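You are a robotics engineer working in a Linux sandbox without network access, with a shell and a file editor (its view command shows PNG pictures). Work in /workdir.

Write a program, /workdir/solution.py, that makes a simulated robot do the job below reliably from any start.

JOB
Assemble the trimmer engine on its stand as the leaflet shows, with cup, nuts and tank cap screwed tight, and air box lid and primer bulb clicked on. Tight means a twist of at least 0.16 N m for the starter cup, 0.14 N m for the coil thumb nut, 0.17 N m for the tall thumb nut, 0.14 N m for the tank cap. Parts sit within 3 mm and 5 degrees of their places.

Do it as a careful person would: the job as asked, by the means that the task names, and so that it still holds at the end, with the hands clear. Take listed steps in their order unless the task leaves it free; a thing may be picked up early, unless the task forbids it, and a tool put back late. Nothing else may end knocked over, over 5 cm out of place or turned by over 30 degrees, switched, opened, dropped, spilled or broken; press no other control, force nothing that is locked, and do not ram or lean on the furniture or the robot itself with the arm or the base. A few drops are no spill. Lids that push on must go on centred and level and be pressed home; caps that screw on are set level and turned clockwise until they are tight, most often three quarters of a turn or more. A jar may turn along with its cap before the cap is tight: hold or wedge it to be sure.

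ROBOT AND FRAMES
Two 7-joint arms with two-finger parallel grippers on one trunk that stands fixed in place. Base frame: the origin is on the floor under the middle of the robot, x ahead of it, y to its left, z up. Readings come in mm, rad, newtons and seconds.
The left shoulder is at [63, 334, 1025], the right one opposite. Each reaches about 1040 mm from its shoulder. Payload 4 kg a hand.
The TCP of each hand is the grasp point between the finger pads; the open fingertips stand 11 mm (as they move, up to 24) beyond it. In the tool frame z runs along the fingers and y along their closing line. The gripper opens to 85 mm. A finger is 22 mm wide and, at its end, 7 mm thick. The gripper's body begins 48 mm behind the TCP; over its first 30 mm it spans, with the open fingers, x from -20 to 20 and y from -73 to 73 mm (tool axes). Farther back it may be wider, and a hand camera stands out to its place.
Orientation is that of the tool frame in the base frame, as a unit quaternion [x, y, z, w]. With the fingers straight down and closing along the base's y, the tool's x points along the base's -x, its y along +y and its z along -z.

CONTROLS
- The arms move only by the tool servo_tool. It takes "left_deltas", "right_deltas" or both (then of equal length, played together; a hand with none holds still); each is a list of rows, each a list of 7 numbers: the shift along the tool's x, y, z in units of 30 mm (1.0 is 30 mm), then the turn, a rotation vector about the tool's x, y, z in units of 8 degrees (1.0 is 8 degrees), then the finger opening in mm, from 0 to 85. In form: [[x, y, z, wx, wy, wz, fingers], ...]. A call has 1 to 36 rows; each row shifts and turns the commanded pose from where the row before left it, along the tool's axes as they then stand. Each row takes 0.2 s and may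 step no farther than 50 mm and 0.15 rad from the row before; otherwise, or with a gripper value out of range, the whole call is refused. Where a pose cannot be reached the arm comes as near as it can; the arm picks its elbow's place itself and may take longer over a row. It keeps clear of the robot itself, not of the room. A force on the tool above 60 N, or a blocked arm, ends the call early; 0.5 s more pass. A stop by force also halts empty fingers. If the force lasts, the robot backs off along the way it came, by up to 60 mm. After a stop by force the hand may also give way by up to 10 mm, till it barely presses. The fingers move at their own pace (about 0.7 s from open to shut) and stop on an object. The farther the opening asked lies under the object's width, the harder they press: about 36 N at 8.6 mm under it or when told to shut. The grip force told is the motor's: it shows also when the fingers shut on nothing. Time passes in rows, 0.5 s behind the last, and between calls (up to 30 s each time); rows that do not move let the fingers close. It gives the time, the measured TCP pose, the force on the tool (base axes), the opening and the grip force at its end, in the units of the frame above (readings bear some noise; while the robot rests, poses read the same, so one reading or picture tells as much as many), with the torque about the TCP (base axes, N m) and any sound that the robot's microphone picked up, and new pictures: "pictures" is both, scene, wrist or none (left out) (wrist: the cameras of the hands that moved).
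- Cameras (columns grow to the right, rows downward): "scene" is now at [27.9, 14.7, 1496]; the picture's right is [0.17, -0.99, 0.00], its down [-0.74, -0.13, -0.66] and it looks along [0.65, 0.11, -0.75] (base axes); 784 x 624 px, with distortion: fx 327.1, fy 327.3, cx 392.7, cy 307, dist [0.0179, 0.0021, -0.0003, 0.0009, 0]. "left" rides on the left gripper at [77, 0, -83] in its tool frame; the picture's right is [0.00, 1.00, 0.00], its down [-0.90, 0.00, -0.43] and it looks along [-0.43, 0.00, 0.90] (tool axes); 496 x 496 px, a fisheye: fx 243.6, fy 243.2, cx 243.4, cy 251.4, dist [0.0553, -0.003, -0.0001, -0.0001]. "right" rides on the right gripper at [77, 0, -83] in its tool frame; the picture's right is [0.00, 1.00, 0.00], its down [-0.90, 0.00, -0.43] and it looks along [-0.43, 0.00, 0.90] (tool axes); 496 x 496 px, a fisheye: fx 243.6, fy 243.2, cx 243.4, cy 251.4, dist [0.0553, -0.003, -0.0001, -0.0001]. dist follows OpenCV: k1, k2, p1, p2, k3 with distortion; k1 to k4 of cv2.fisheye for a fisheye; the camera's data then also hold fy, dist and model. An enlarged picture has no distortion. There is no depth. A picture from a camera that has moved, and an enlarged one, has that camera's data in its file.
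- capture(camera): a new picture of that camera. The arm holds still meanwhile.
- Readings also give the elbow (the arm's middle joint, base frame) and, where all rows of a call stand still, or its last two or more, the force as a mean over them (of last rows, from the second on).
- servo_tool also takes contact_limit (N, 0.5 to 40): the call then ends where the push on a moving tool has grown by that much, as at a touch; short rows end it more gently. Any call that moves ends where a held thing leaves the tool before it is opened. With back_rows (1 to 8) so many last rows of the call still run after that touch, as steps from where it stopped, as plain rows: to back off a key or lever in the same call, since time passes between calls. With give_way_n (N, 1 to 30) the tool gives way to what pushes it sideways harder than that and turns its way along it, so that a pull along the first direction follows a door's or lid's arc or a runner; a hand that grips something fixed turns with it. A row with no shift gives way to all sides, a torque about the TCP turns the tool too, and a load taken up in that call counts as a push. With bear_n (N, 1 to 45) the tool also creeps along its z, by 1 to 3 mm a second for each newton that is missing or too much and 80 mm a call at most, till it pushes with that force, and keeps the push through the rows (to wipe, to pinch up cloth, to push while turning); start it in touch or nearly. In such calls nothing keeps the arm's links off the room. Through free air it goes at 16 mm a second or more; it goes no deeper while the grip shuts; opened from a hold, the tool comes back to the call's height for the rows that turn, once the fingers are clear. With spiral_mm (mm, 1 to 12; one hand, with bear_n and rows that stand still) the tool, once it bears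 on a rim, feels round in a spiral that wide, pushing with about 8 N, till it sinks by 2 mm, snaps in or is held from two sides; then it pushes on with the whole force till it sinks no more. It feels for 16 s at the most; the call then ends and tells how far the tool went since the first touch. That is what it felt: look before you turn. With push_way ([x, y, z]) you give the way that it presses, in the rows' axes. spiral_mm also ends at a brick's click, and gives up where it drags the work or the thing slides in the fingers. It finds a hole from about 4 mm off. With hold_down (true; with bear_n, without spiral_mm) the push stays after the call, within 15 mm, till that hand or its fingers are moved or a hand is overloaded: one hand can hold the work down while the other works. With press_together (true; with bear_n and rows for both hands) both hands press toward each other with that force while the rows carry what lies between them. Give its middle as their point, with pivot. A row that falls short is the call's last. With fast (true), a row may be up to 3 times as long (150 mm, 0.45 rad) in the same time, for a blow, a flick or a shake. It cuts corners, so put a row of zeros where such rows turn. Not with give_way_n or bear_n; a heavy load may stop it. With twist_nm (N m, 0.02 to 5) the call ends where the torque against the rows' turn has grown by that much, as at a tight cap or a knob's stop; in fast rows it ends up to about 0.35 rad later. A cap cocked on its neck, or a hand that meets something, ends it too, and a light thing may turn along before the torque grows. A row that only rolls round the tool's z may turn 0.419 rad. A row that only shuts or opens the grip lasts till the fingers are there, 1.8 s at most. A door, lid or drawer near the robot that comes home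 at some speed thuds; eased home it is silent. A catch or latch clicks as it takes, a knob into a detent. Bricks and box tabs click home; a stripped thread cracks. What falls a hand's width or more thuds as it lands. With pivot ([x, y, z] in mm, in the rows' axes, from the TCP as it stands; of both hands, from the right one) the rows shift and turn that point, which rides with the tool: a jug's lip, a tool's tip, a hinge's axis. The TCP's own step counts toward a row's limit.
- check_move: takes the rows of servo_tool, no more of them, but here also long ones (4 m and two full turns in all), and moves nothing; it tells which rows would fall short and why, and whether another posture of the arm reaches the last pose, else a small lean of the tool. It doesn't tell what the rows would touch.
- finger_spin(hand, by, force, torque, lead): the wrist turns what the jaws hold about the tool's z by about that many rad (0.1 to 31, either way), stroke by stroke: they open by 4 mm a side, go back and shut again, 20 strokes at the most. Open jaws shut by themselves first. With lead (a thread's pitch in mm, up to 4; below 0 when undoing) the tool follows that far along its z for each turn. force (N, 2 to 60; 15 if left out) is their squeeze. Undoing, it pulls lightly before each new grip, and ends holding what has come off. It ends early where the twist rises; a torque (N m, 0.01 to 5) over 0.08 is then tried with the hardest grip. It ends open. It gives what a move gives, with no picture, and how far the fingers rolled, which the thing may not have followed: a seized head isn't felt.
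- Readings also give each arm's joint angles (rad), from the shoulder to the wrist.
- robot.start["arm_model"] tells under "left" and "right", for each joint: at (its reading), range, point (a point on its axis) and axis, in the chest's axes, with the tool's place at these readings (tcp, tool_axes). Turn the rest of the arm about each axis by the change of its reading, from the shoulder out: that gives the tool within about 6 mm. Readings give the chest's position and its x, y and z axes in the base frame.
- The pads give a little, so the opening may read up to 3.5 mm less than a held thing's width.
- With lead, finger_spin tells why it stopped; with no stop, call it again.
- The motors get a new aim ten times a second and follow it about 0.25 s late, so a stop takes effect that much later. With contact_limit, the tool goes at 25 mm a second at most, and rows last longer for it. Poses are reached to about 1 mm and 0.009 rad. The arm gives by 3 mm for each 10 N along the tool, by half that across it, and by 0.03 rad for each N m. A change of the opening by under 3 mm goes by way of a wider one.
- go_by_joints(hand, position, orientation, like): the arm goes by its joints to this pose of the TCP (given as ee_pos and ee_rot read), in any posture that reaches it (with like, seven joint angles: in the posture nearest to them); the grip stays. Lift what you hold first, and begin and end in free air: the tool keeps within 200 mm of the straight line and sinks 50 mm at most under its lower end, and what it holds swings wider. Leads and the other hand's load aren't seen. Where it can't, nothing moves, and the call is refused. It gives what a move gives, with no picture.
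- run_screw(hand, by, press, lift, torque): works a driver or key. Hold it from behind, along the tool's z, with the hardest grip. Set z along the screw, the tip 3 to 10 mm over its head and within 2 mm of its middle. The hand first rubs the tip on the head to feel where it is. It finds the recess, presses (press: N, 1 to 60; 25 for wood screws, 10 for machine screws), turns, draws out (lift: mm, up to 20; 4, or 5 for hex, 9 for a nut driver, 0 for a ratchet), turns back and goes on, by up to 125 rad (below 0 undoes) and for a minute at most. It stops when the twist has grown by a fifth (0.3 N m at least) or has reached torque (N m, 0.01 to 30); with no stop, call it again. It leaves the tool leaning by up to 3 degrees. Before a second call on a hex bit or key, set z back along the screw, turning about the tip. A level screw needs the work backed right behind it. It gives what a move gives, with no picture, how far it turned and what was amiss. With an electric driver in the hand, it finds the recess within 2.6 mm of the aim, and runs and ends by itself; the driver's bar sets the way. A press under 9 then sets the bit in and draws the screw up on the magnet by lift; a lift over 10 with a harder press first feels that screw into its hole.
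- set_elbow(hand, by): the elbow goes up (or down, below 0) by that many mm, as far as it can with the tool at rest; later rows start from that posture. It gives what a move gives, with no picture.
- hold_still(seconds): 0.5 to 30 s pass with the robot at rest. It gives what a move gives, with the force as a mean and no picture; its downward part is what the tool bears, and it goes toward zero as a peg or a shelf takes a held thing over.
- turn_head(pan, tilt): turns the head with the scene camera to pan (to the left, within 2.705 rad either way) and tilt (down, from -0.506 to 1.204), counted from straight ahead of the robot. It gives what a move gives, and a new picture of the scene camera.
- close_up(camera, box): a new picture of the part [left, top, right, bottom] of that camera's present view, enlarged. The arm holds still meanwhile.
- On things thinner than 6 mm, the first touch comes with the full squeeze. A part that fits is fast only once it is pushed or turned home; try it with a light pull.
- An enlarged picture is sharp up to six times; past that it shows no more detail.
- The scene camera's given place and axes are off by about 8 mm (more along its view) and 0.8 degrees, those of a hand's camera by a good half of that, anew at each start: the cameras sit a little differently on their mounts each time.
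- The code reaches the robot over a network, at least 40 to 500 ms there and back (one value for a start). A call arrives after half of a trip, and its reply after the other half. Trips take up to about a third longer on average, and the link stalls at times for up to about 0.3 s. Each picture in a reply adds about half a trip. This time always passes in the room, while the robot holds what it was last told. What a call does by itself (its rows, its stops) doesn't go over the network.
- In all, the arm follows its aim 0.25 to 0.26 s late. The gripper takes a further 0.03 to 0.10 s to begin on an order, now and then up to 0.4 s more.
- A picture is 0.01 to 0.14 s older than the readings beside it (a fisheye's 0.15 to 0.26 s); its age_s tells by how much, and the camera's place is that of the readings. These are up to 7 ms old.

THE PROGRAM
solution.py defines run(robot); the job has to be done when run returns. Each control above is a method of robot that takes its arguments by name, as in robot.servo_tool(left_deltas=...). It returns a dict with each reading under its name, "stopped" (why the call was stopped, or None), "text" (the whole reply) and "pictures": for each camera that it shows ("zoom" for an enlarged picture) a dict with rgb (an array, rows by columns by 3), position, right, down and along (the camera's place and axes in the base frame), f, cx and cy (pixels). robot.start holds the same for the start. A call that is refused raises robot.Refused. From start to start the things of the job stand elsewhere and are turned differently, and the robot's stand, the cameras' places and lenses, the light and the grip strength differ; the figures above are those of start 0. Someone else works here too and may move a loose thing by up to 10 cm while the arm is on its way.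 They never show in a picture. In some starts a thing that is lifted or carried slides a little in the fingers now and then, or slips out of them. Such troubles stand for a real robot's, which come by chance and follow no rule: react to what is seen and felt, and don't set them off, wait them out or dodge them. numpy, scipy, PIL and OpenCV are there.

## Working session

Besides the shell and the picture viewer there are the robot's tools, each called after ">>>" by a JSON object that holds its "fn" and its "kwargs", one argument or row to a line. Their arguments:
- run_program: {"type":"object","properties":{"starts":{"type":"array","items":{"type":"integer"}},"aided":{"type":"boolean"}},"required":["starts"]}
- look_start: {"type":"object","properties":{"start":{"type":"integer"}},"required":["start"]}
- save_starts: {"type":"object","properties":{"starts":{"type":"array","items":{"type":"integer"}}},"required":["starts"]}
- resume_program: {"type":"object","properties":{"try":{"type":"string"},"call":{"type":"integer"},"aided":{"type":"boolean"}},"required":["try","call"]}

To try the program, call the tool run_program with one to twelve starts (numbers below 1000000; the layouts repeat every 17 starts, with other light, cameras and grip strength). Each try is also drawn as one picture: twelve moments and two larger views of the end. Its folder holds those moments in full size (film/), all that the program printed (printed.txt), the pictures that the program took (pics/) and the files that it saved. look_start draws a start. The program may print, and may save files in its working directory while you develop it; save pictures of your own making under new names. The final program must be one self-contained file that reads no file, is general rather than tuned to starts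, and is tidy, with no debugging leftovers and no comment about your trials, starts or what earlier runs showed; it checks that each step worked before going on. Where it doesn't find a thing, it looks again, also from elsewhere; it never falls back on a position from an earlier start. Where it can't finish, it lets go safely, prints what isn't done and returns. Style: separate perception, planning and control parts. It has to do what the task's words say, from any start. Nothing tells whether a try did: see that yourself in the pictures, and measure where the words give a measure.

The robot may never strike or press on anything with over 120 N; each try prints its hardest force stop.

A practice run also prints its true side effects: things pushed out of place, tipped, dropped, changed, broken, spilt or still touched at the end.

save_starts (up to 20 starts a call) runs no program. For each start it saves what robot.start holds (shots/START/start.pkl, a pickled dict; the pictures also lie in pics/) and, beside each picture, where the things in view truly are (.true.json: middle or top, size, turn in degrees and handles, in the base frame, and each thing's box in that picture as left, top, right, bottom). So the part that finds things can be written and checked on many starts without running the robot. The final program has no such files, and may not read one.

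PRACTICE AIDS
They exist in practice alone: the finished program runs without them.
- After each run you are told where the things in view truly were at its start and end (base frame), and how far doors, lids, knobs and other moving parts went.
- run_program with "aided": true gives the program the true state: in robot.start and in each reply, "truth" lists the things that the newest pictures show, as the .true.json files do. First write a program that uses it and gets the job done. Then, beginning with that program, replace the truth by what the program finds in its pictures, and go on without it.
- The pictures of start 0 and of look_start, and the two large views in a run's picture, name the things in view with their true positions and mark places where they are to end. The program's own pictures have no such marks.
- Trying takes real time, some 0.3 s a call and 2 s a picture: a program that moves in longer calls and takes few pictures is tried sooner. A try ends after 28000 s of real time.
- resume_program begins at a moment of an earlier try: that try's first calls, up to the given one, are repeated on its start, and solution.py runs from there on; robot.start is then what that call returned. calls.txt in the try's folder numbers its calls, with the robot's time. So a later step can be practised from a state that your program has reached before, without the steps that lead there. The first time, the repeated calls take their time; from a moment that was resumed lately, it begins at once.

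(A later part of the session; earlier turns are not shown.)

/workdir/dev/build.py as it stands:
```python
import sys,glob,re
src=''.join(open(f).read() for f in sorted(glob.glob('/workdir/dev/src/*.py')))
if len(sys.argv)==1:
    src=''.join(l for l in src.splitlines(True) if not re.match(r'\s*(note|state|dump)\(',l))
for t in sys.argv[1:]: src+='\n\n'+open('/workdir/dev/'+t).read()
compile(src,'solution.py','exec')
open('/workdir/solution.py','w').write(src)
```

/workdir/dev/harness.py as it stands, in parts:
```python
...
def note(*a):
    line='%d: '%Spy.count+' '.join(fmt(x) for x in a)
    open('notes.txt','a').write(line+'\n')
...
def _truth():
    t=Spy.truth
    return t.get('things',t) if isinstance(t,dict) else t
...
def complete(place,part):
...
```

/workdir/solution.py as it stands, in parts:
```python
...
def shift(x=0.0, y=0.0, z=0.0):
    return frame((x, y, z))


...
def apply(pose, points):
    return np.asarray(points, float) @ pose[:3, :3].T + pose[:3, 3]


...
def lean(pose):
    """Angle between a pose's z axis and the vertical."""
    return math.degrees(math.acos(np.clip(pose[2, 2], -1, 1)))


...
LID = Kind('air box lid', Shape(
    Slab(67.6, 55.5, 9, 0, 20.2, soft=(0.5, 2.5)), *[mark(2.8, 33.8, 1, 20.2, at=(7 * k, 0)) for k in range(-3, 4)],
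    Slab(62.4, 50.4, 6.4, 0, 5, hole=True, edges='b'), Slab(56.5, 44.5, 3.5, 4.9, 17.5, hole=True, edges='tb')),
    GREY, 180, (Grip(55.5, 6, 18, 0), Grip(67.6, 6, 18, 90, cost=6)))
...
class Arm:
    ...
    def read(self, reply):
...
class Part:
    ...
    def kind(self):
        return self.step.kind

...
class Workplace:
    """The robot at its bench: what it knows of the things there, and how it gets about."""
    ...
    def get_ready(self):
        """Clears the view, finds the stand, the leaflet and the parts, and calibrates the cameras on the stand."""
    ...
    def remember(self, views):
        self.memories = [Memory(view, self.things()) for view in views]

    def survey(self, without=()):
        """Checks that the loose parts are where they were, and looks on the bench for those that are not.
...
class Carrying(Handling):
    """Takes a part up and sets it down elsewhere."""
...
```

```bash
cd /workdir/dev && cat src/i_skills.py
```

```text
# ======================================================================
# Control: the skills
# ======================================================================

class Handling:
    """What one hand does with one part, by a plan."""

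    def __init__(self, place, part, plan):
        self.place, self.part, self.plan, self.shape = place, part, plan, part.kind.shape
        self.arm, self.width = place.arms[plan.side], plan.grip.width
        self.hold = inverse(plan.grasp)
        note('####', place.parts.index(part), part.kind.name, type(self).__name__, plan.side, 'tilt', round(180 - lean(part.pose @ plan.grasp)), round(180 - lean(plan.goal @ plan.grasp)), 'grip', plan.grip.width, 'to', plan.goal[:3, 3].round(), round(lean(plan.goal)), 'from', part.pose[:3, 3].round(), round(lean(part.pose)))

    @property
    def carried(self):
        """The pose of the part if it is in the fingers."""
        return self.arm.pose @ self.hold

    @property
    def height(self):
        """How far the held part is over its goal."""
        return self.carried[2, 3] - self.plan.goal[2, 3]

    @property
    def centred(self):
        """Whether the held part is over its goal."""
        return np.linalg.norm((self.carried - self.plan.goal)[:2, 3]) < 4.5

    @property
    def holding(self):
        return self.arm.opening == 0 and abs(self.arm.gap - self.width) < 4.5

    def run(self):
        clicks = self.arm.clicks
        try:
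            self.work()
        except Exception:
            self.give_up()
            raise
        finally:
            if self.part.step.clicks and self.arm.clicks > clicks:
                self.part.fast = True

    def work(self):
        raise NotImplementedError

    def give_up(self):
        self.part.forget()
        self.let_go()

    def look(self, pose):
        return self.arm.look(apply(pose, self.shape.middle), 1.1 * self.shape.size + 12)

    def depth(self, pose):
        """How far the fingertips go down past the top of the part at a pose."""
        tips = apply(pose @ self.plan.grasp, fingers_shape(round(self.width)).skin)
        return apply(pose, self.shape.skin)[:, 2].max() - tips[:, 2].min()

    def hover(self, pose, rise):
        self.place.make_way_for(self.arm)
        self.arm.opening = min(self.width + self.plan.room, WIDEST)
        self.place.travel(self.arm, shift(z=rise) @ pose @ self.plan.grasp)

    def take_hold(self, pose, clearance=4.0):
        """Brings the fingers down round the part and shuts them."""
        arm, grasp = self.arm, pose @ self.plan.grasp
        away = unit(UP - grasp[2, 1] * grasp[:3, 1])
        arm.follow([frame(away * (self.depth(pose) + clearance)) @ grasp], 15, rest=2)
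        arm.follow([grasp], 5, rest=1, contact_limit=8)
        note('down', arm.position - grasp[:3, 3], tail(arm))
        if np.linalg.norm(arm.position - grasp[:3, 3]) > 4:
            raise Trouble('the fingers met something beside it')

    def shut(self):
        self.arm.set_opening(0)
        if not self.holding:
            raise Trouble('the fingers did not shut on it')

    def let_go(self):
        arm, way = self.arm, way_out(self.arm.pose)
        if arm.opening == 0 and self.width:
            arm.set_opening(max(self.width, arm.gap) + TIGHT_ROOM)
        clear = [arm.reach.eased(frame(length * way) @ arm.pose) for length in (20, min(45 / way[2], 70))]
        if arm.follow(clear, 12):
            arm.follow(clear[1:], 12)

    def inspect(self, height):
        """Looks whether the part is at a height over its seat; if that isn't plain, its pose counts as unknown."""
        expected, others = shift(z=height) @ self.plan.goal, self.place.things(without=[self.part])
        view = self.look(expected)
        fits = [fit_pose([view], self.shape, shift(z=rise) @ expected, (0.3, 0.3, 2, 0.7, 0.7, 2), screens=others)
                for rise in (0, 3, 6, 10)]
        supports = [edge_support(view, self.shape, pose, others) for pose in fits]
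        best = int(np.argmax(supports - 0.02 * np.arange(len(fits))))
        note('inspected', untwist(inverse(expected) @ fits[best]), np.array(supports))
        self.part.pose = expected
        if supports[best] < 0.55 or fits[best][2, 3] > expected[2, 3] + 2.5 or lean(fits[best]) > 3:
            self.part.forget()

    def turn_about_part(self, rows, **options):
        return self.arm.play(rows, pivot=self.hold[:3, 3].tolist(), **options)

    def turning(self, degrees, step, sink=0.0):
        """Rows that turn the hand clockwise about the part's axis."""
        count, down = math.ceil(abs(degrees) / step), -self.hold[:3, 2]
        row = [*(down * sink / count / 30).tolist(), *(down * degrees / count / 8).tolist(), self.arm.opening]
        return [row] * count

    def stroke(self, degrees, twist_limit, step=8.5):
        """Shuts the fingers and turns with a light push until the twist reaches a limit; gives how far it went."""
        arm, before = self.arm, self.arm.pose
        arm.opening = 0.0
        rows = arm.still(1) + self.turning(degrees, step, sink=degrees / STROKE)
        stopped = self.turn_about_part(rows, twist_nm=twist_limit)
        state(self, 'stroke %.2f' % twist_limit)
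        if not self.holding:
            raise Trouble('the fingers lost it on its thread')
        return min(wrap(heading(before) - heading(arm.pose)), degrees - 1) if stopped else degrees


class Carrying(Handling):
    """Takes a part up and sets it down elsewhere."""

    def __init__(self, place, part, plan):
        super().__init__(place, part, plan)
        self.origin, self.lifted, self.bias = part.pose, False, np.zeros(6)

    def work(self):
        self.pick()
        self.set_down(self.plan.goal)

    def give_up(self):
        if self.lifted and self.holding:
            with suppress(Trouble):
                self.set_down(self.refuge())
                return
            self.arm.follow([shift(z=self.place.level - self.carried[2, 3]) @ self.arm.pose], 4, contact_limit=8)
        if self.lifted:
            self.part.pose = self.carried
        else:
            self.part.misses += (apply(self.origin, self.shape.middle),)
        super().give_up()

    def refuge(self):
        """Where to set the part down if it can't go to its goal: where it was, unless it lay over its seat."""
        place = self.place
        if not place.covers_seat(self.part, self.origin):
            return self.origin
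        return plan_refuge(self.shape, self.carried, self.plan, place.places, place.relief(), self.arm.reach)

    def fit_resting(self, view):
        """Corrects the pose of the part where it rests."""
        guess, others = self.part.pose, self.place.things(without=[self.part])
        about = frame(apply(guess, self.shape.middle))
        fits = [fit_pose([view], self.shape, pose, (2, 2, 0, 0, 0, 4), about=about, screens=others)
                for pose in (guess, *match_edges(view, self.shape, [guess], 5))]
        support, pose = max(((edge_support(view, self.shape, pose, others), pose) for pose in fits), key=first)
        note('seen', (pose - self.part.pose)[:2, 3], support)
        if support < 0.5:
            raise Trouble('it is not where it was')
        self.part.pose = self.origin = pose

    def pick(self):
        arm, part = self.arm, self.part
        self.hover(part.pose, max(HOVER, self.depth(part.pose) + 14))
        self.fit_resting(self.look(part.pose))
        self.take_hold(part.pose)
        self.shut()
        view = self.look(part.pose)
        self.fit_resting(view)
        self.hold = inverse(arm.pose) @ part.pose
        self.bias = np.clip(self.slide_seen(view)[1], -1.5, 1.5)
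        note('gripped', arm.gap, arm.reply[arm.side + '_gripper_force'], untwist(self.plan.grasp @ self.hold), 'bias', self.bias)
        sunk = self.place.relief(without=[part]).rise(apply(part.pose, self.shape.cloud), 0)
        arm.follow([shift(z=10 + max(0.0, sunk)) @ arm.pose], 5, rest=3, contact_limit=15)
        if self.holding and arm.force[2] < -8:
            raise Trouble('it is stuck')
        part.forget()
        self.lifted = True
        self.check_hold()

    def between_pads(self):
        """The point between the pads, with z up and y along the closing line."""
        across = unit(self.arm.pose[:3, 1] * (1, 1, 0))
        return frame(apply(self.arm.pose, (0, 0, fingertip(self.width) - 5)), np.c_[np.cross(across, UP), across, UP])

    def slide_seen(self, view, drops=(0,)):
        """How well, and by what slide and swing between the pads, the part fits a picture."""
        about, fits = self.between_pads(), []
        for drop in drops:
            pose = fit_pose([view], self.shape, shift(z=-drop) @ self.carried, (0.5, 0.3, 2, 0.3, 4, 0.3),
                            about=shift(z=-drop) @ about)
            slide = untwist(inverse(about) @ pose @ inverse(self.carried) @ about)
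            fits.append((edge_support(view, self.shape, pose), slide))
            if fits[-1][0] > 0.8:
                break
        return max(fits, key=first)

    def check_hold(self):
        """Makes sure that the part is still in the fingers, and notes how it has slid there."""
        if not self.holding:
            raise Trouble('it slipped out of the fingers')
        support, slide = self.slide_seen(self.look(self.carried), (0, 4, 8, 12))
        slide = slide - self.bias
        note('hold', slide, support, self.arm.gap)
        if support < 0.5:
            raise Trouble('it sits oddly in the fingers')
        if slide[2] < -1.5 or abs(slide[4]) > max(4, 100 / self.shape.size):
            about = self.between_pads()
            self.hold = inverse(self.arm.pose) @ about @ twist(slide) @ inverse(about) @ self.carried
            self.bias = np.zeros(6)
            note('SLID')

    def carry(self, pose):
        self.place.travel(self.arm, pose @ inverse(self.hold), apply(self.hold, self.shape.cloud))

    def set_down(self, pose):
        self.carry(shift(z=14) @ pose)
        self.arm.follow([shift(z=-1) @ pose @ inverse(self.hold)], 4, rest=2, contact_limit=5)
        state(self, 'set down')
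        self.part.pose = self.carried
        self.part.forget()
        self.let_go()


class Pushing(Handling):
    """Pushes a part with the shut fingers, or drags it with their tips on its top."""

    def work(self):
        arm, pose, depth = self.arm, self.part.pose, self.depth(self.part.pose)
        start, way = pose @ self.plan.grasp, frame((self.plan.goal - pose)[:3, 3])
        back, on_top = way_out(start), depth < 2.5
        self.hover(frame(LEAD * back) @ pose, max(20, depth + 14 - LEAD * back[2]))
        met = arm.follow([frame(length * back) @ start for length in (LEAD, -3 * on_top)], 4, rest=1, contact_limit=3)
        state(self, 'touch depth %.1f' % depth)
        if not met:
            arm.follow([way @ arm.pose], 5, rest=1, contact_limit=12)
        elif abs(arm.position[2] - start[2, 3] - depth) < 4:
            arm.play(arm.still(3) + arm.rows([way @ arm.pose], 5), bear_n=6, push_way=arm.down(), contact_limit=20)
        state(self, 'pushed')
        self.part.pose = self.carried
        self.give_up()


class Placing(Carrying):
    """Puts a part on its pin, and starts it on its thread if it has one."""

    def work(self):
        step = self.part.step
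        self.pick()
        self.part.tried = True
        self.carry(shift(z=step.entry + 12) @ self.plan.goal)
        if not any(self.insert() for _ in range(3)):
            raise Trouble('it does not go onto its pin')
        down = self.height < step.rest + 2.5
        self.part.pose, self.lifted = self.carried, False
        if step.thread and down:
            self.stroke(FIRST_TURN, step.thread.tight)
        self.let_go()
        self.inspect(step.rest if step.thread else 0.0)

    def insert(self):
        """Lowers the part over its pin, feeling round for the way where it sticks; gives whether it went on."""
        arm, step = self.arm, self.part.step
        self.check_hold()
        arm.home_in(shift(z=step.entry + 3) @ self.plan.goal @ inverse(self.hold))
        state(self, 'aimed')
        arm.follow([shift(z=step.rest - 2.5 - self.height) @ arm.pose], 4, rest=2, contact_limit=8)
        state(self, 'lowered')
        for _ in range(2):
            if self.holding and self.centred and self.height > step.rest + 2:
                arm.play(arm.still(2), bear_n=10, push_way=arm.down(), spiral_mm=3)
                state(self, 'SPIRAL')
        if not self.holding:
            raise Trouble('it slipped out of the fingers')
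        if self.centred and self.height < max(step.rest + 2.5, step.entry - 5):
            return True
        arm.follow([shift(z=step.entry + 12 - self.height) @ arm.pose], 8)
        if not self.centred:
            raise Trouble('it strays from its pin')
        return False


class Pressing(Handling):
    """Presses a part home until it clicks."""

    def work(self):
        seat = self.plan.goal
        self.hover(seat, self.depth(seat) + 12)
        self.take_hold(shift(z=self.part.step.rest) @ seat, 6)
        self.shut()
        clicked = self.press((8, 14, 20))
        self.let_go()
        if not clicked:
            clicked = self.press_from_above()
        if not clicked:
            raise Trouble('it does not click')
        self.inspect(0.0)

    def press(self, forces):
        """Presses down harder and harder; gives whether a click was heard."""
        arm, clicks = self.arm, self.arm.clicks
        for force in forces:
            if arm.clicks == clicks:
                arm.play(arm.still(5), bear_n=force, push_way=arm.down())
                state(self, 'pressed')
        return arm.clicks > clicks

    def press_from_above(self):
        """Presses on the middle of the part's top with the fingertips."""
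        arm, gap = self.arm, 0.4 * self.width
        rotation = (self.plan.goal @ self.plan.grasp)[:3, :3]
        top = apply(self.plan.goal, (0, 0, self.shape.height))
        touching = frame(top - rotation @ (-PAD_HALF_WIDTH, 0, fingertip(gap)), rotation)
        arm.opening = gap
        arm.follow([shift(z=self.part.step.rest + 10) @ touching], 15, rest=2)
        arm.follow([shift(z=-2) @ touching], 4, rest=1, contact_limit=6)
        self.hold = inverse(touching) @ self.plan.goal
        state(self, 'touch')
        clicked = self.press((12, 20, 28, 36))
        self.let_go()
        return clicked


class Screwing(Handling):
    """Turns a part down its thread, stroke by stroke, and tightens it."""

    def work(self):
        step, home = self.part.step, shift(z=1) @ self.plan.goal
        self.hover(home, self.depth(home) + step.rest + 10)
        self.take_hold(home, step.rest + 4)
        turns = 0.0
        while not self.part.fast:
            if turns > step.rest / step.thread.pitch + 3:
                raise Trouble('it does not get tight')
            miss = untwist(inverse(home @ self.plan.grasp) @ self.arm.pose)
            turned = self.stroke(STROKE, step.thread.tight)
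            self.turn_back(turned, 0.7 * miss)
            turns += turned / 360
            note('   back', turns, untwist(inverse(home) @ self.carried))
            if turned < STROKE:
                self.part.fast = self.tighten()
        self.let_go()
        self.inspect(0.0)

    def turn_back(self, degrees, miss=np.zeros(6)):
        """Opens the fingers and turns back for a new stroke, making up for the miss at the start of the last."""
        arm = self.arm
        arm.opening = self.width + TIGHT_ROOM
        back = self.turning(-degrees, 8.5, sink=-degrees / STROKE) if degrees > 0.5 else []
        amends = [*(-miss[:3] / 30).tolist(), *(-miss[3:] / 8).tolist(), arm.opening]
        self.turn_about_part(arm.still(1) + back + [amends] + arm.still(1))

    def tighten(self):
        """Turns on slowly until the twist is well over tight; gives whether it is tight.

        A weak grip slips before that. Then the twist is measured in a brisk stroke, and since the arm
        backs off from such a stop, a last stroke goes on with all that the grip bears.
        """
        tight = self.part.step.thread.tight
        reached = 1.6 * tight
        if self.stroke(SLOW_STROKE, reached, step=2.2) == SLOW_STROKE:
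            self.turn_back(SLOW_STROKE)
            reached = tight + 0.02
            turned = self.stroke(STROKE, reached)
            self.turn_back(turned)
            if turned == STROKE:
                return False
            self.stroke(STROKE, 3 * tight)
        print(f'{self.part.kind.name}: tightened to {reached:.2f} N m or more')
        return True


# ======================================================================
# The job
# ======================================================================

def handlings(place, part):
    """The skills that might take a part on from where it is, the most direct first.
    Each comes with the part that it handles and its plan, which is None if no hand can do it."""
    step, seat, relief, reaches = part.step, place.seat(part), place.relief(without=[part]), place.reaches
    if height_on_pin(part.kind, part.pose, seat) < step.rest + 2.8 and (step.thread or step.clicks) and not part.fast:
        yield Screwing if step.thread else Pressing, part, plan_fastening(step, seat, relief, reaches)
        return
    part.fast = False
    if part.misses_at(part.pose) == 2:
        part.misses += (apply(part.pose, part.kind.shape.middle),)
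        yield Pushing, part, plan_pushing(part.kind, part.pose, place.places, relief, reaches)
    yield Placing, part, plan_placing(step, part.pose, seat, relief, reaches)
    for moved in (part, *place.crowding(part)):
        around = place.relief(without=[moved])
        yield Carrying, moved, plan_righting(moved.kind, moved.pose, place.places, around, reaches)
    yield Pushing, part, plan_pushing(part.kind, part.pose, place.places, relief, reaches)


def is_home(place, part):
    """Whether a part is on its seat, and fast there if it has to be."""
    seated = height_on_pin(part.kind, part.pose, place.seat(part)) < 2.8
    return seated and (part.fast or not (part.step.thread or part.step.clicks))


def complete(place, part):
    """Works on a part until its step is done."""
    handled = part
    for _ in range(20):
        for lost in (handled, part):
            if lost.pose is None:
                place.find_again(lost)
        if is_home(place, part):
            part.done = True
            return
        for upset in place.upset_by(part):
            complete(place, upset)
        skill, handled, plan = next((option for option in handlings(place, part) if option[2]), (None, part, None))
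        if plan is None:
            raise Trouble(f'no hand can get at the {part.kind.name}')
        try:
            skill(place, handled, plan).run()
        except Trouble as trouble:
            print(f'{handled.kind.name}: {trouble}')
            note('TROUBLE', trouble)
            handled.forget()
    raise Trouble(f'the {part.kind.name} does not go into its place')


def assemble(place):
    place.get_ready()
    for part in place.parts:
        complete(place, part)
        with suppress(Trouble):
            place.remember(place.survey())


def run(robot):
    place = Workplace(robot)
    try:
        assemble(place)
    except Exception as trouble:
        print(f'Stopped: {trouble}')
    for arm in place.arms.values():
        with suppress(Trouble):
            place.park(arm)
    left = [part.kind.name for part in place.parts if not part.done]
    print('Not done: ' + ', '.join(left) if left else 'The engine is assembled.')
```

```bash
cd /workdir/dev && cat src/h_work.py
```

```text
# ======================================================================
# Control: getting about the bench and keeping track of the things there
# ======================================================================

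@dataclass(eq=False)
class Part:
    """A part of the kit: its step, its pose (None: not known), the point where it was last, the points where
    taking it up has failed, whether it was brought toward its seat since the parts under it were last checked,
    whether it is screwed tight or clicked on, and whether its step is done."""
    step: Step
    pose: np.ndarray = None
    last_seen: np.ndarray = None
    misses: tuple = ()
    tried: bool = False
    fast: bool = False
    done: bool = False

    @property
    def kind(self):
        return self.step.kind

    def misses_at(self, pose):
        middle = apply(pose, self.kind.shape.middle)
        return sum(np.linalg.norm(middle - miss) < 8 for miss in self.misses)

    def forget(self):
        if self.pose is not None:
            self.pose, self.last_seen = None, apply(self.pose, self.kind.shape.middle)


class Workplace:
    """The robot at its bench: what it knows of the things there, and how it gets about."""

    def __init__(self, robot):
        self.head = Head(robot)
        self.arms = {side: Arm(robot, side) for side in ('left', 'right')}
        self.reaches = {side: arm.reach for side, arm in self.arms.items()}
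        self.parts = [Part(step) for step in STEPS]
        self.stand = self.leaflet = None
        self.places, self.memories, self.lookouts = [], [], []

    @property
    def level(self):
        return self.stand[2, 3]

    def seat(self, part):
        return self.stand @ shift(*part.step.seat)

    def covers_seat(self, part, pose):
        """Whether a part at a pose lies over its seat, however askew."""
        shape = part.kind.shape
        return np.linalg.norm((apply(pose, shape.middle) - apply(self.seat(part), shape.middle))[:2]) < shape.size

    def things(self, without=()):
        """Shapes and poses of all that is known to stand on the bench."""
        things = [(STAND, self.stand), (LEAFLET, self.leaflet)]
        things += [(part.kind.shape, part.pose) for part in self.parts if part not in without]
        return [thing for thing in things if thing[1] is not None]

    def crowding(self, part):
        """The loose parts that lie close by a part."""
        middle = apply(part.pose, [part.kind.shape.middle])
        return [other for other in self.parts if other is not part and not other.done and other.pose is not None
                and other.kind.shape.distance(apply(inverse(other.pose), middle))[0] < part.kind.shape.size + 20]

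    def relief(self, without=()):
        return Relief(self.things(without), self.stand)

    @staticmethod
    def rest_pose(arm):
        outward = np.sign(arm.reach.shoulder[1])
        return hand_pose(arm.reach.shoulder + (370, outward * 290, -65), outward * 40, 10)

    def travel(self, arm, pose, load=None):
        """Takes a hand to a pose over whatever is in the way: high when empty, low with a load."""
        relief, hand = self.relief(), [HAND_BODY.cloud, fingers_shape(round(arm.gap)).cloud]
        if load is None:
            far = np.linalg.norm((pose[:3, 3] - arm.position)[:2]) > 60
            path = plan_path(arm.reach, relief, [arm.pose, *arm.reach.between(arm.pose, pose, 36)],
                             np.vstack([*hand, fingers_shape(round(arm.opening)).cloud]), self.level + 110 * far)
        else:
            line = carrying_line(arm.reach, relief, arm.pose, pose, load, self.places)
            path = plan_path(arm.reach, relief, line, np.vstack([*hand, load]))
        swing = abs(arm.reach.side_lean(pose) - arm.reach.side_lean(arm.pose))
        for leg in np.array_split(path, min(1 + int(swing / 25), len(path))):
            stopped = arm.follow(leg, 48)
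            note('travelled', len(leg), arm.position - leg[-1][:3, 3], arm.joints, round(arm.reply[arm.side + '_elbow'][1]), tail(arm))
            if stopped or np.linalg.norm(arm.position - leg[-1][:3, 3]) > 12:
                raise Trouble(f'the {arm.side} arm did not get there ({stopped or "out of reach"})')
            arm.raise_elbow()

    def park(self, arm):
        rest = self.rest_pose(arm)
        if self.stand is not None and np.linalg.norm(arm.position - rest[:3, 3]) > 30:
            self.travel(arm, rest)
        if arm.contorted:
            arm.swing_to(rest)

    def make_way_for(self, arm):
        for other in self.arms.values():
            if other is not arm:
                self.park(other)

    def get_ready(self):
        """Clears the view, finds the stand, the leaflet and the parts, and calibrates the cameras on the stand."""
        for arm in self.arms.values():
            arm.swing_to(self.rest_pose(arm))
        wide, seen = self.look_for_stand()
        self.stand, self.leaflet = seen, find_leaflet(wide, seen)
        close = self.head.look(apply(seen, STAND.middle), 240)
        stands = [self.calibrate(arm) for arm in self.arms.values()]
        self.stand = stands[0] @ twist(untwist(inverse(stands[0]) @ stands[1]) / 2)
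        self.head.correction = calibrate_head(close, seen, self.stand)
        wide.pose = wide.pose @ self.head.correction
        self.leaflet = find_leaflet(wide, self.stand)
        self.remember(self.survey())
        for _, _, memory in self.lookouts:
            memory.things = self.things()
        seen = [part.pose[:3, 3] for part in self.parts if part.pose is not None]
        self.places = bench_places([*seen, *apply(self.stand, STAND.hulls[0])], self.level)
        for part in self.parts:
            if part.pose is None:
                with suppress(Trouble):
                    self.find_again(part)

    def look_for_stand(self):
        """Turns the head until it sees the stand; gives a wide view centred on that, and the stand's pose."""
        for tilt, pan in product((0.82, 0.6, 1.05), (0.0, 0.4, -0.4, 0.8, -0.8)):
            self.head.turn(pan, tilt)
            stand = find_stand(self.head.look_ahead())
            if stand is not None:
                self.head.face(apply(stand, (0, 0, 40)))
                wide = self.head.look_ahead()
                stand = find_stand(wide)
                if stand is not None:
                    return wide, stand
        raise Trouble('the stand is not to be seen')

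    def look_at_stand(self, arm, pose):
        self.make_way_for(arm)
        arm.opening = WIDEST
        self.travel(arm, pose)
        arm.play(arm.still(2))
        return arm.look(apply(self.stand, (30, 0, 50)), 175)

    def calibrate(self, arm):
        """Looks at the stand from four sides, the farthest first, and gets its pose better with each look.
        Corrects the hand's camera and gives that pose."""
        guess = self.stand
        for farther in (0, 30, 15):
            self.stand, poses, views = guess, [], []
            for aside, tilt, distance in ((0, 24, 270), (-55, 44, 260), (0, 30, 225), (55, 44, 260)):
                target = apply(self.stand, (30, 0, 50))
                facing = arm.reach.bearing(target) + aside
                poses.append(arm.reach.eased(viewing_pose(target, facing, tilt, distance + farther)))
                views.append(self.look_at_stand(arm, poses[-1]))
                for view in views:
                    view.pose = arm.pose_by(view.picture) @ arm.mount
                error, self.stand = calibrate_hand(views, guess)
                note('   stand', self.stand[:3, 3])
            for view in views:
                view.pose = view.pose @ error
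            note('calibrated', arm.side, untwist(error), self.stand[:3, 3], heading(self.stand), min(edge_support(view, STAND, self.stand) for view in views))
            if min(edge_support(view, STAND, self.stand) for view in views) > 0.5:
                arm.mount = arm.mount @ error
                self.lookouts += [(arm, pose, Memory(view, [])) for pose, view in zip(poses, views)]
                return self.stand
        raise Trouble(f'the {arm.side} camera does not make out the stand')

    def overview(self):
        """Views of the whole bench by the scene camera."""
        self.make_way_for(None)
        return [self.head.look(apply(self.stand, (-10, y, 10)), 235) for y in (-320, 0, 320)]

    def remember(self, views):
        self.memories = [Memory(view, self.things()) for view in views]

    def survey(self, without=()):
        """Checks that the loose parts are where they were, and looks on the bench for those that are not.
        Gives the views that it took."""
        views = self.overview()
        missing = [part for part in self.parts if not part.done and part not in without
                   and (part.pose is None or not still_there(views, part.kind, part.pose, self.things([part])))]
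        found = find_parts(views, [part.kind for part in missing], self.level, self.things(without=missing))
        note('survey', [(part.kind.name, None if pose is None else pose[:3, 3].round().tolist()) for part, pose in zip(missing, found) if pose is None or len(missing) < 10])
        for part, pose in zip(missing, found):
            if pose is not None:
                part.pose = pose
        return [view.bare() for view in views]

    def look_round(self, spot, radius, distance):
        """Views of a ball round a spot from three sides."""
        side, poses = plan_looks(self.reaches, self.relief(), spot, distance)
        arm, views = self.arms[side], []
        self.make_way_for(arm)
        arm.opening = WIDEST
        for pose in poses:
            self.travel(arm, pose)
            views.append(arm.look(spot, radius))
        return views

    def look_closely(self, kind, spot):
        return self.look_round(spot, 1.3 * kind.shape.size + 26, 190 + kind.shape.size)

    def upset_by(self, part):
        """After a failed try with a part, looks at the unfastened parts of the step before.
        Gives those that are off their seats; they count as not done."""
        if not part.tried or self.covers_seat(part, part.pose):
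            return []
        part.tried, upset, kind = False, [], self.parts[self.parts.index(part) - 1].kind
        for other in self.parts:
            if other.kind is kind and other.done and not other.fast:
                pose, known = other.pose, self.things(without=[other])
                views = self.look_closely(kind, apply(pose, kind.shape.middle))
                if exposure(views, kind.shape, pose, known) > 0.8 and not still_there(views, kind, pose, known):
                    other.done = False
                    other.forget()
                    upset.append(other)
        return upset

    def on_leaflet(self, point, size):
        """Whether something of a size, seen at a point, can only be one of the leaflet's pictures."""
        if self.leaflet is None:
            return False
        x, y, z = apply(inverse(self.leaflet), point)
        return abs(y) < 225 and (x > 3 or x > -30 and z > 2 * size)

    def spots_to_try(self, part, changes):
        """Points where a part may be: where something new shows, where it was last, then what ever wider
        looks turn up. What these show to be new is added to `changes`."""
        kind, relief, seat = part.kind, self.relief().undercut, apply(self.seat(part), part.kind.shape.middle)

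        def spots_in(views):
            return likely_spots(views, kind, relief, self.things(), (STAND, LEAFLET))[:4]

        overview = [change.view for change in changes]
        if part.last_seen is not None and np.linalg.norm((part.last_seen - seat)[:2]) < 20:
            yield seat
        yield from new_spots(changes, kind, relief)[:6]
        if part.last_seen is not None:
            under = np.array([*part.last_seen[:2], relief.heights(part.last_seen[None])[0] + 8])
            yield under
            for arm, pose, memory in self.lookouts:
                if relief.rise(apply(pose, fingers_shape(WIDEST).cloud), 12) < -15:
                    changes.append(Change(memory, self.look_at_stand(arm, pose), self.level, self.things()))
            yield from new_spots(changes[len(overview):], kind, relief)[:12]
            yield from spots_in(self.look_round(under, 150, 280))
        yield from spots_in(overview)
        for y, x in product((0, -260, 260, -480, 480), (110, -90)):
            yield from spots_in(self.look_round(apply(self.stand, (x, y, 20)), 180, 300))

    def examine(self, part, spot, changes):
        """Looks closely at a spot; gives how surely the part lies there, and its pose."""
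        kind, seat, known = part.kind, self.seat(part), self.things()
        if self.on_leaflet(spot, kind.shape.size):
            return 0.0, None
        views = self.look_closely(kind, spot)
        on_pin = [shift(z=z) @ seat for z in np.arange(0, part.step.entry, 4)]
        support, pose = fit_lying(views, kind, spot, self.relief().undercut, known,
                                  on_pin if np.linalg.norm((spot - seat[:3, 3])[:2]) < 30 else ())
        dump('fit', views=views, spot=spot, kind=kind.name, known=known, pose=pose)
        if pose is None or self.on_leaflet(apply(pose, kind.shape.middle), kind.shape.size):
            return 0.0, None
        twins = [other.pose for other in self.parts if other.kind is kind and other.pose is not None]
        if any(np.linalg.norm((pose - twin)[:3, 3]) < kind.shape.size for twin in twins):
            return 0.0, None
        news = max(change.share(kind.shape, pose) for change in changes)
        note('tried', spot.round(), support, 'exp', exposure(views, kind.shape, pose, known), 'news', news, apply(pose, kind.shape.middle), round(lean(pose)))
        return support * exposure(views, kind.shape, pose, known) + 0.2 * news - 0.08 * part.misses_at(pose), pose

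    def find_again(self, part):
        """Looks for a part that has been moved, has fallen or sits in doubt, and takes its pose.

        The smaller it is, the better a fit has to be; the longer the search takes, the less.
        """
        size, views = part.kind.shape.size, self.survey(without=[part])
        changes = [Change(memory, view, self.level, self.things()) for memory, view in zip(self.memories, views)]
        best, sure = (0.0, None), 0.66 + 1.8 / size
        for count, spot in enumerate(distinct(self.spots_to_try(part, changes), 4 + 0.6 * size)):
            with suppress(Trouble):
                best = max(best, self.examine(part, spot, changes), key=first)
            if best[0] > sure - min(0.015 * count, 0.12):
                break
        if best[0] < sure - 0.2:
            raise Trouble(f'the {part.kind.name} is not to be seen')
        part.pose = best[1]
```

>>> {"fn": "run_program", "kwargs": {
  "starts": [59,60]
}}

```text
start 59: the program ran to its end; ended at 1835 s after 700 calls; force stops 0; side effects: none; picture: runs/041_start59/film.png
truly, at the start (base frame, mm): finned flywheel middle [570.0, 332.0, 754.0], turned -77.0 degrees; coil spacer middle [598.0, 167.0, 745.0], turned -82.0 degrees; coil spacer middle [558.0, -1.0, 745.0], turned -104.0 degrees; ignition coil middle [541.0, -115.0, 749.0], turned -70.0 degrees; fan cover middle [737.0, 358.0, 771.0], turned -97.0 degrees; pull starter middle [790.0, -174.0, 756.0], turned -86.0 degrees; pleated filter middle [683.0, -164.0, 749.0], turned -79.0 degrees; tank mount middle [572.0, 428.0, 749.0], turned -97.0 degrees; tank mount middle [642.0, 569.0, 749.0], turned -59.0 degrees; fuel tank middle [758.0, 510.0, 773.0], turned -116.0 degrees; starter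 cup middle [552.0, 228.0, 748.0], turned -78.0 degrees; coil thumb nut middle [609.0, -82.0, 751.0], turned -74.0 degrees; coil thumb nut middle [552.0, 42.0, 751.0], turned -65.0 degrees; tall thumb nut middle [744.0, -306.0, 752.0], turned -111.0 degrees; tall thumb nut middle [809.0, -333.0, 752.0], turned -98.0 degrees; air box lid middle [628.0, -246.0, 750.0], turned -118.0 degrees
truly, at the end (base frame, mm): finned flywheel middle [695.0, 100.0, 817.0], turned -97.0 degrees; coil spacer middle [757.0, 126.0, 805.0], turned -61.0 degrees; coil spacer middle [757.0, 74.0, 805.0], turned -91.0 degrees; ignition coil middle [757.0, 100.0, 819.0], turned -90.0 degrees; fan cover middle [716.0, 100.0, 831.0], turned -90.0 degrees; pull starter middle [681.0, 101.0, 869.0], turned -90.0 degrees; pleated filter middle [761.0, -16.0, 795.0], turned -90.0 degrees; tank mount middle [769.0, 222.0, 769.0], turned -136.0 degrees; tank mount middle [661.0, 222.0, 769.0], turned -91.0 degrees; fuel tank middle [714.0, 221.0, 801.0], turned -91.0 degrees; starter cup middle [695.0, 100.0, 840.0], turned -59.0 degrees; coil thumb nut middle [757.0, 126.0, 829.0], turned -54.0 degrees; coil thumb nut middle [757.0, 74.0, 829.0], turned -57.0 degrees; tall thumb nut middle [695.0, 36.0, 871.0], turned -57.0 degrees; tall thumb nut middle [695.0, 164.0, 871.0], turned -76.0 degrees; air box lid middle [761.0, -16.0, 799.0], turned -90.0 degrees
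starter cup: tightened to 0.26 N m or more
coil thumb nut: tightened to 0.22 N m or more
coil thumb nut: tightened to 0.22 N m or more
tank cap: tightened to 0.22 N m or more
tall thumb nut: tightened to 0.27 N m or more
tall thumb nut: tightened to 0.27 N m or more
The engine is assembled.

start 60: the program ran to its end; ended at 2010 s after 713 calls; force stops 0; side effects: none; picture: runs/041_start60/film.png
truly, at the start (base frame, mm): finned flywheel middle [565.0, 354.0, 754.0], turned -80.0 degrees; coil spacer middle [514.0, 125.0, 745.0], turned -114.0 degrees; coil spacer middle [603.0, 98.0, 745.0], turned -68.0 degrees; ignition coil middle [576.0, -87.0, 749.0], turned -67.0 degrees; fan cover middle [739.0, 339.0, 771.0], turned -102.0 degrees; pull starter middle [784.0, -187.0, 756.0], turned -103.0 degrees; pleated filter middle [668.0, -105.0, 749.0], turned -83.0 degrees; tank mount middle [567.0, 443.0, 749.0], turned -58.0 degrees; tank mount middle [638.0, 577.0, 749.0], turned -67.0 degrees; fuel tank middle [746.0, 549.0, 773.0], turned -102.0 degrees; starter cup middle [591.0, 229.0, 748.0], turned -122.0 degrees; coil thumb nut middle [618.0, 49.0, 751.0], turned -70.0 degrees; coil thumb nut middle [520.0, 10.0, 751.0], turned -63.0 degrees; tall thumb nut middle [715.0, -340.0, 752.0], turned -112.0 degrees; tall thumb nut middle [940.0, -182.0, 752.0], turned -76.0 degrees; air box lid middle [650.0, -192.0, 750.0], turned -98.0 degrees
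truly, at the end (base frame, mm): finned flywheel middle [695.0, 100.0, 817.0], turned -100.0 degrees; coil spacer middle [757.0, 126.0, 805.0], turned -115.0 degrees; coil spacer middle [757.0, 74.0, 805.0], turned -87.0 degrees; ignition coil middle [757.0, 100.0, 819.0], turned -89.0 degrees; fan cover middle [715.0, 100.0, 831.0], turned -90.0 degrees; pull starter middle [682.0, 100.0, 869.0], turned -90.0 degrees; pleated filter middle [761.0, -16.0, 795.0], turned -90.0 degrees; tank mount middle [661.0, 222.0, 769.0], turned -92.0 degrees; tank mount middle [769.0, 222.0, 769.0], turned -91.0 degrees; fuel tank middle [715.0, 222.0, 801.0], turned -91.0 degrees; starter cup middle [695.0, 100.0, 840.0], turned -102.0 degrees; coil thumb nut middle [757.0, 74.0, 829.0], turned -113.0 degrees; coil thumb nut middle [757.0, 126.0, 829.0], turned -52.0 degrees; tall thumb nut middle [695.0, 164.0, 871.0], turned -102.0 degrees; tall thumb nut middle [695.0, 36.0, 871.0], turned -27.0 degrees; air box lid middle [761.0, -16.0, 799.0], turned -90.0 degrees
starter cup: tightened to 0.26 N m or more
coil spacer: it is not where it was
coil thumb nut: tightened to 0.22 N m or more
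coil thumb nut: tightened to 0.22 N m or more
tank cap: tightened to 0.22 N m or more
tall thumb nut: tightened to 0.27 N m or more
tall thumb nut: tightened to 0.27 N m or more
The engine is assembled.
```

View /workdir/runs/041_start60/film.png

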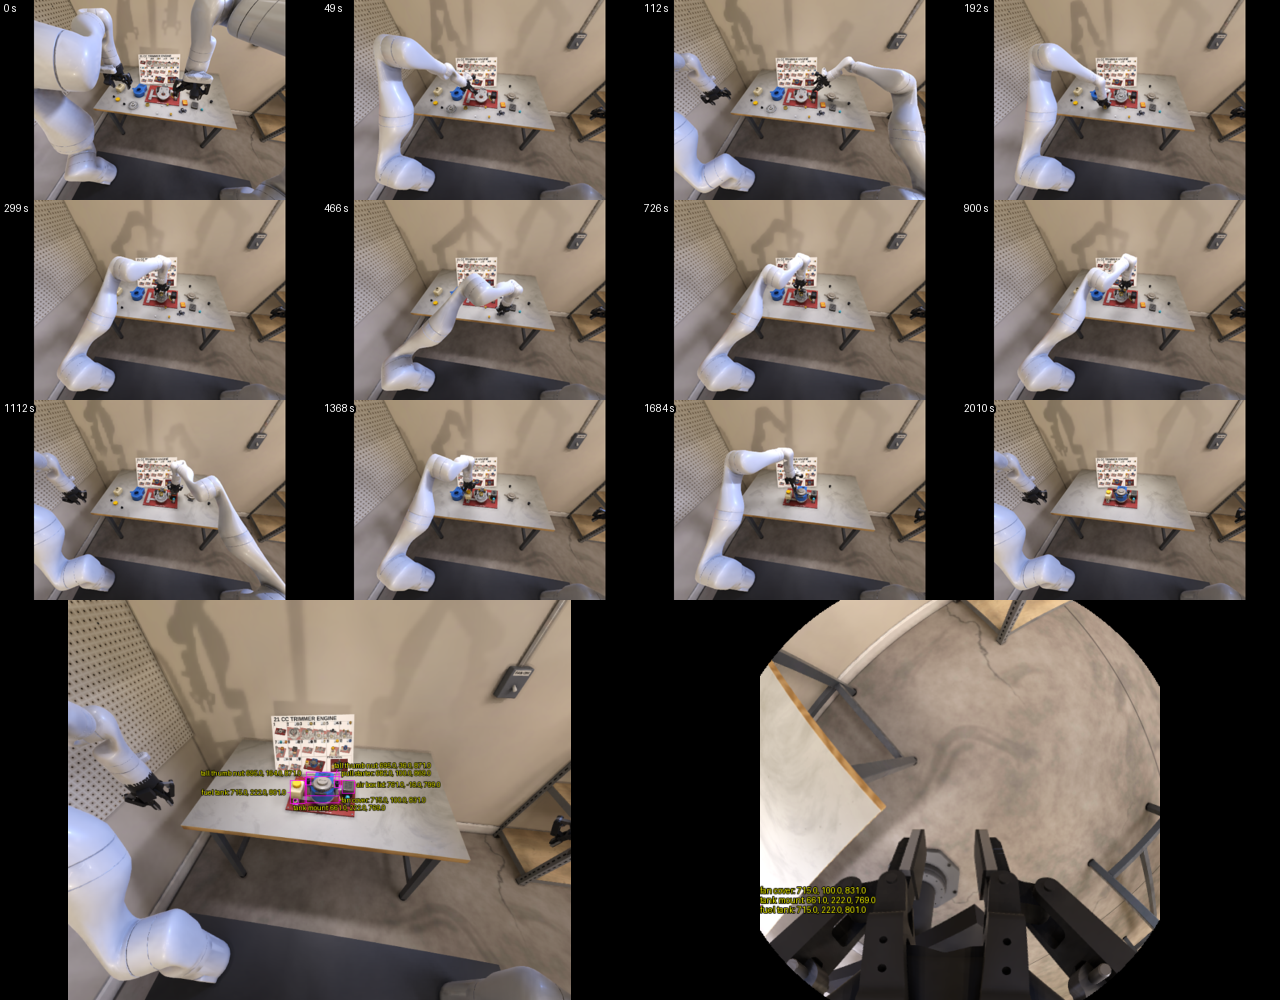

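```bash
cd /workdir/dev && cp ../solution.py solution_041.py && rm -rf src_v41 && cp -r src src_v41 && cat x9.py x10.py | head -80; grep -n "STEPS = " -A28 src/b_models.py
```

```text
def bare_arm(robot,side,n):
    class F: start=pickle.load(open(f'/workdir/shots/{n}/start.pkl','rb'))
    arm=Arm(F,side); arm.robot=robot; arm.read(robot.start); return arm
def brief(arm):
    return '%s F%s M%s %s'%(arm.position,arm.force,arm.reply[arm.side+'_moment'],tail(arm))
def tr(robot,keys=('filter','lid')):
    r=robot.close_up(camera='scene',box=[385,265,465,329]); t=r['truth']; t=t.get('things',t) if isinstance(t,dict) else t
    return [{k:v for k,v in x.items() if k in('name','centre','tilt','turn','yaw')} for x in t if x['name'].split()[-1] in keys]
def run(robot):
    arms={side:bare_arm(robot,side,59) for side in('right','left')}; arm=arms['right']; arm.opening=0.
    def cmp(a):
        a.read(arm.reply); p=a.pose.copy(); a.look(apply(p,(0,0,30)),120)
        print(a.side,'reading',p[:3,3],'reading - picture',(p-a.pose)[:3,3],'lens_offset',a.lens_offset[:3,3]); a.pose=p
    cmp(arm); cmp(arms['left'])
    for dz in (20,30):
        arm.follow([shift(z=dz)@arm.pose],10); cmp(arm); print(tr(robot))
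def run(robot):
    place=Workplace(robot); out=[]
    def cmp(tag):
        s='%s t=%d'%(tag,max(a.reply['time_s'] for a in place.arms.values()))
        r=robot.hold_still(seconds=0.5)
        for a in place.arms.values():
            a.read(r); p=a.pose.copy(); a.look(apply(p,(0,0,30)),120)
            s+=' %s %s'%(a.side[0],fmt((p-a.pose)[:3,3]+a.lens_offset[:3,3])); a.pose=p
        print(s)
    print('start',*[fmt(a.lens_offset[:3,3]) for a in place.arms.values()])
    cmp('still')
    for a in place.arms.values(): a.follow([shift(z=5)@a.pose])
    cmp('up5')
    for a in place.arms.values(): a.swing_to(place.rest_pose(a))
    cmp('rest')
    for a in place.arms.values(): a.follow([a.pose@turn('z',80*np.sign(a.reach.shoulder[1]))])
    cmp('roll')
    for a in place.arms.values(): a.follow([hand_pose((750,np.sign(a.reach.shoulder[1])*200,980),0,20)])
    cmp('far')
    for _ in range(6): robot.hold_still(seconds=30)
    cmp('later')
190:STEPS = (
191-    Step(FLYWHEEL, (0, 0, 62.9), 41.5),
192-    Step(CUP, (0, 0, 92), 13, 4.2, Thread(1.25, 0.16)),
193-    *pair(lambda s: Step(SPACER, (62, s * 26, 60), 32.3)),
194-    Step(COIL, (62, 0, 70), 22.3),
195-    *pair(lambda s: Step(COIL_NUT, (62, s * 26, 78.2), 14, 4.8, Thread(0.8, 0.14))),
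196-    Step(BULB, (-4, -116, 46), 7, 1, clicks=True),
197-    Step(FILTER, (66, -116, 46.2), 8),
198-    Step(LID, (66, -116, 49.2), 15, 1, clicks=True),
199-    *pair(lambda s: Step(MOUNT, (20 + s * 54, 121.7, 20), 15.8)),
200-    Step(TANK, (20, 121.7, 27.5), 11.7),
201-    Step(CAP, (20, 121.7, 79.3), 14.2, 6.7, Thread(3, 0.14)),
202-    Step(COVER, (0, 0, 60), 48),
203-    Step(STARTER, (0, 0, 113), 17.5),
204-    *pair(lambda s: Step(TALL_NUT, (0, s * 64, 119), 11.5, 6, Thread(1.0, 0.17))),
205-)
206-
207-
208-# The hand, in the tool's frame.
209-CAMERA_MOUNT = shift(77, 0, -83) @ turn('y', -25.5) @ turn('z', 90)
210-WIDEST = 85.0
211-PAD_HALF_WIDTH = 11.0
212-FINGER_OUTLINE = ((0, 0), (11, 0), (11, 12), (11, 24), (14, 36))  # half width, distance from the tip
213-
214-
215-def fingertip(gap):
216-    """How far the fingertips stand beyond the TCP: they swing forward as they close."""
217-    return math.sqrt(57.5 ** 2 - (gap / 2 - 5.6) ** 2) - 33.1
218-
```

```bash
cd /workdir/dev && cat > x11.py <<'EOF'
import os,re
_start=int(re.findall(r'start(\d+)',os.getcwd()+' start0')[0])
_off={59:(0,3.2),58:(3.2,0),57:(-2.5,-2.5),56:(0,-4)}.get(_start,(0,3))
_armed=[True]
_pick=Carrying.pick
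def _bad_pick(self):
    _pick(self)
    if _armed[0] and self.part.kind is LID:
        _armed[0]=False; self.hold=self.hold@shift(_off[0],_off[1],0); self._bad=True
Carrying.pick=_bad_pick
_check=Carrying.check_hold
def _no_check(self):
    if not getattr(self,'_bad',False): _check(self)
Carrying.check_hold=_no_check
_find=Workplace.find_again
def _logged_find(self,part):
    t0=_time.time(); note('FIND',part.kind.name); _find(self,part)
    note('FOUND',apply(part.pose,part.kind.shape.middle).round(),round(lean(part.pose)),'%.0fs'%(_time.time()-t0))
Workplace.find_again=_logged_find
_up=Workplace.upset_by
def _logged_up(self,part):
    t=part.tried; r=_up(self,part)
    if t: note('UPSET',[p.kind.name for p in r],[(x['name'],np.round(x['centre']).tolist(),x.get('tilt')) for x in _truth() if 'filter' in x['name'] or 'lid' in x['name']])
    return r
Workplace.upset_by=_logged_up
def _now(place): return max(a.reply['time_s'] for a in place.arms.values())
_lr=Workplace.look_round
def _limited(self,*a):
    if _now(self)>900: raise TimeoutError('too long')
    return _lr(self,*a)
Workplace.look_round=_limited
def assemble(place):
    place.get_ready()
    for k in (8,9):
        complete(place,place.parts[k])
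        with suppress(Trouble): place.remember(place.survey())
EOF
python3 build.py harness.py x11.py && python3 -c "import ast;ast.parse(open('../solution.py').read())"; cat dn.py | head -30
```

```text
import sys,re
# dn.py run [all] : per-part drop histories (failed or long ones only)
L=open(f'/workdir/runs/{sys.argv[1]}/notes.txt').read().split('\n'); cur=[]
for l in L:
    if not re.search(r'DROP|####|TROUBLE|GAVE|RESULT|tried|truth|SLID|SPIRAL|CRASH|Error',l): continue
    l=re.sub(r'\.\d(?=[] ])','',l); l=re.sub(r'the (left|right) arm did not get there','arm:',l); l=re.sub(r'; the commanded.*|rss \d+|exp 1.00 ','',l)
    cur.append(l[:140])
    if 'RESULT' in l:
        n=sum('####' in x for x in cur); t=sum('tried' in x for x in cur)
        if 'False' in l or n>4 or t>3 or len(sys.argv)>2:
            last=None
            for x in cur[1:]:
                if 'TROUBLE dropped' in x: continue
                if 'truth' in x:
                    k=x.split('truth')[1]
                    if k==last: continue
                    last=k
                print(x)
            print()
        else: print('   ok:',' | '.join([re.sub(r'.*DROP','',x) for x in cur if 'DROP' in x]+[re.sub(r'.*news \S+','',x) for x in cur if 'tried' in x]+[x.split('TROUBLE')[1] for x in cur if 'TROUBLE' in x and 'dropped' not in x]))
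        cur=[]
```

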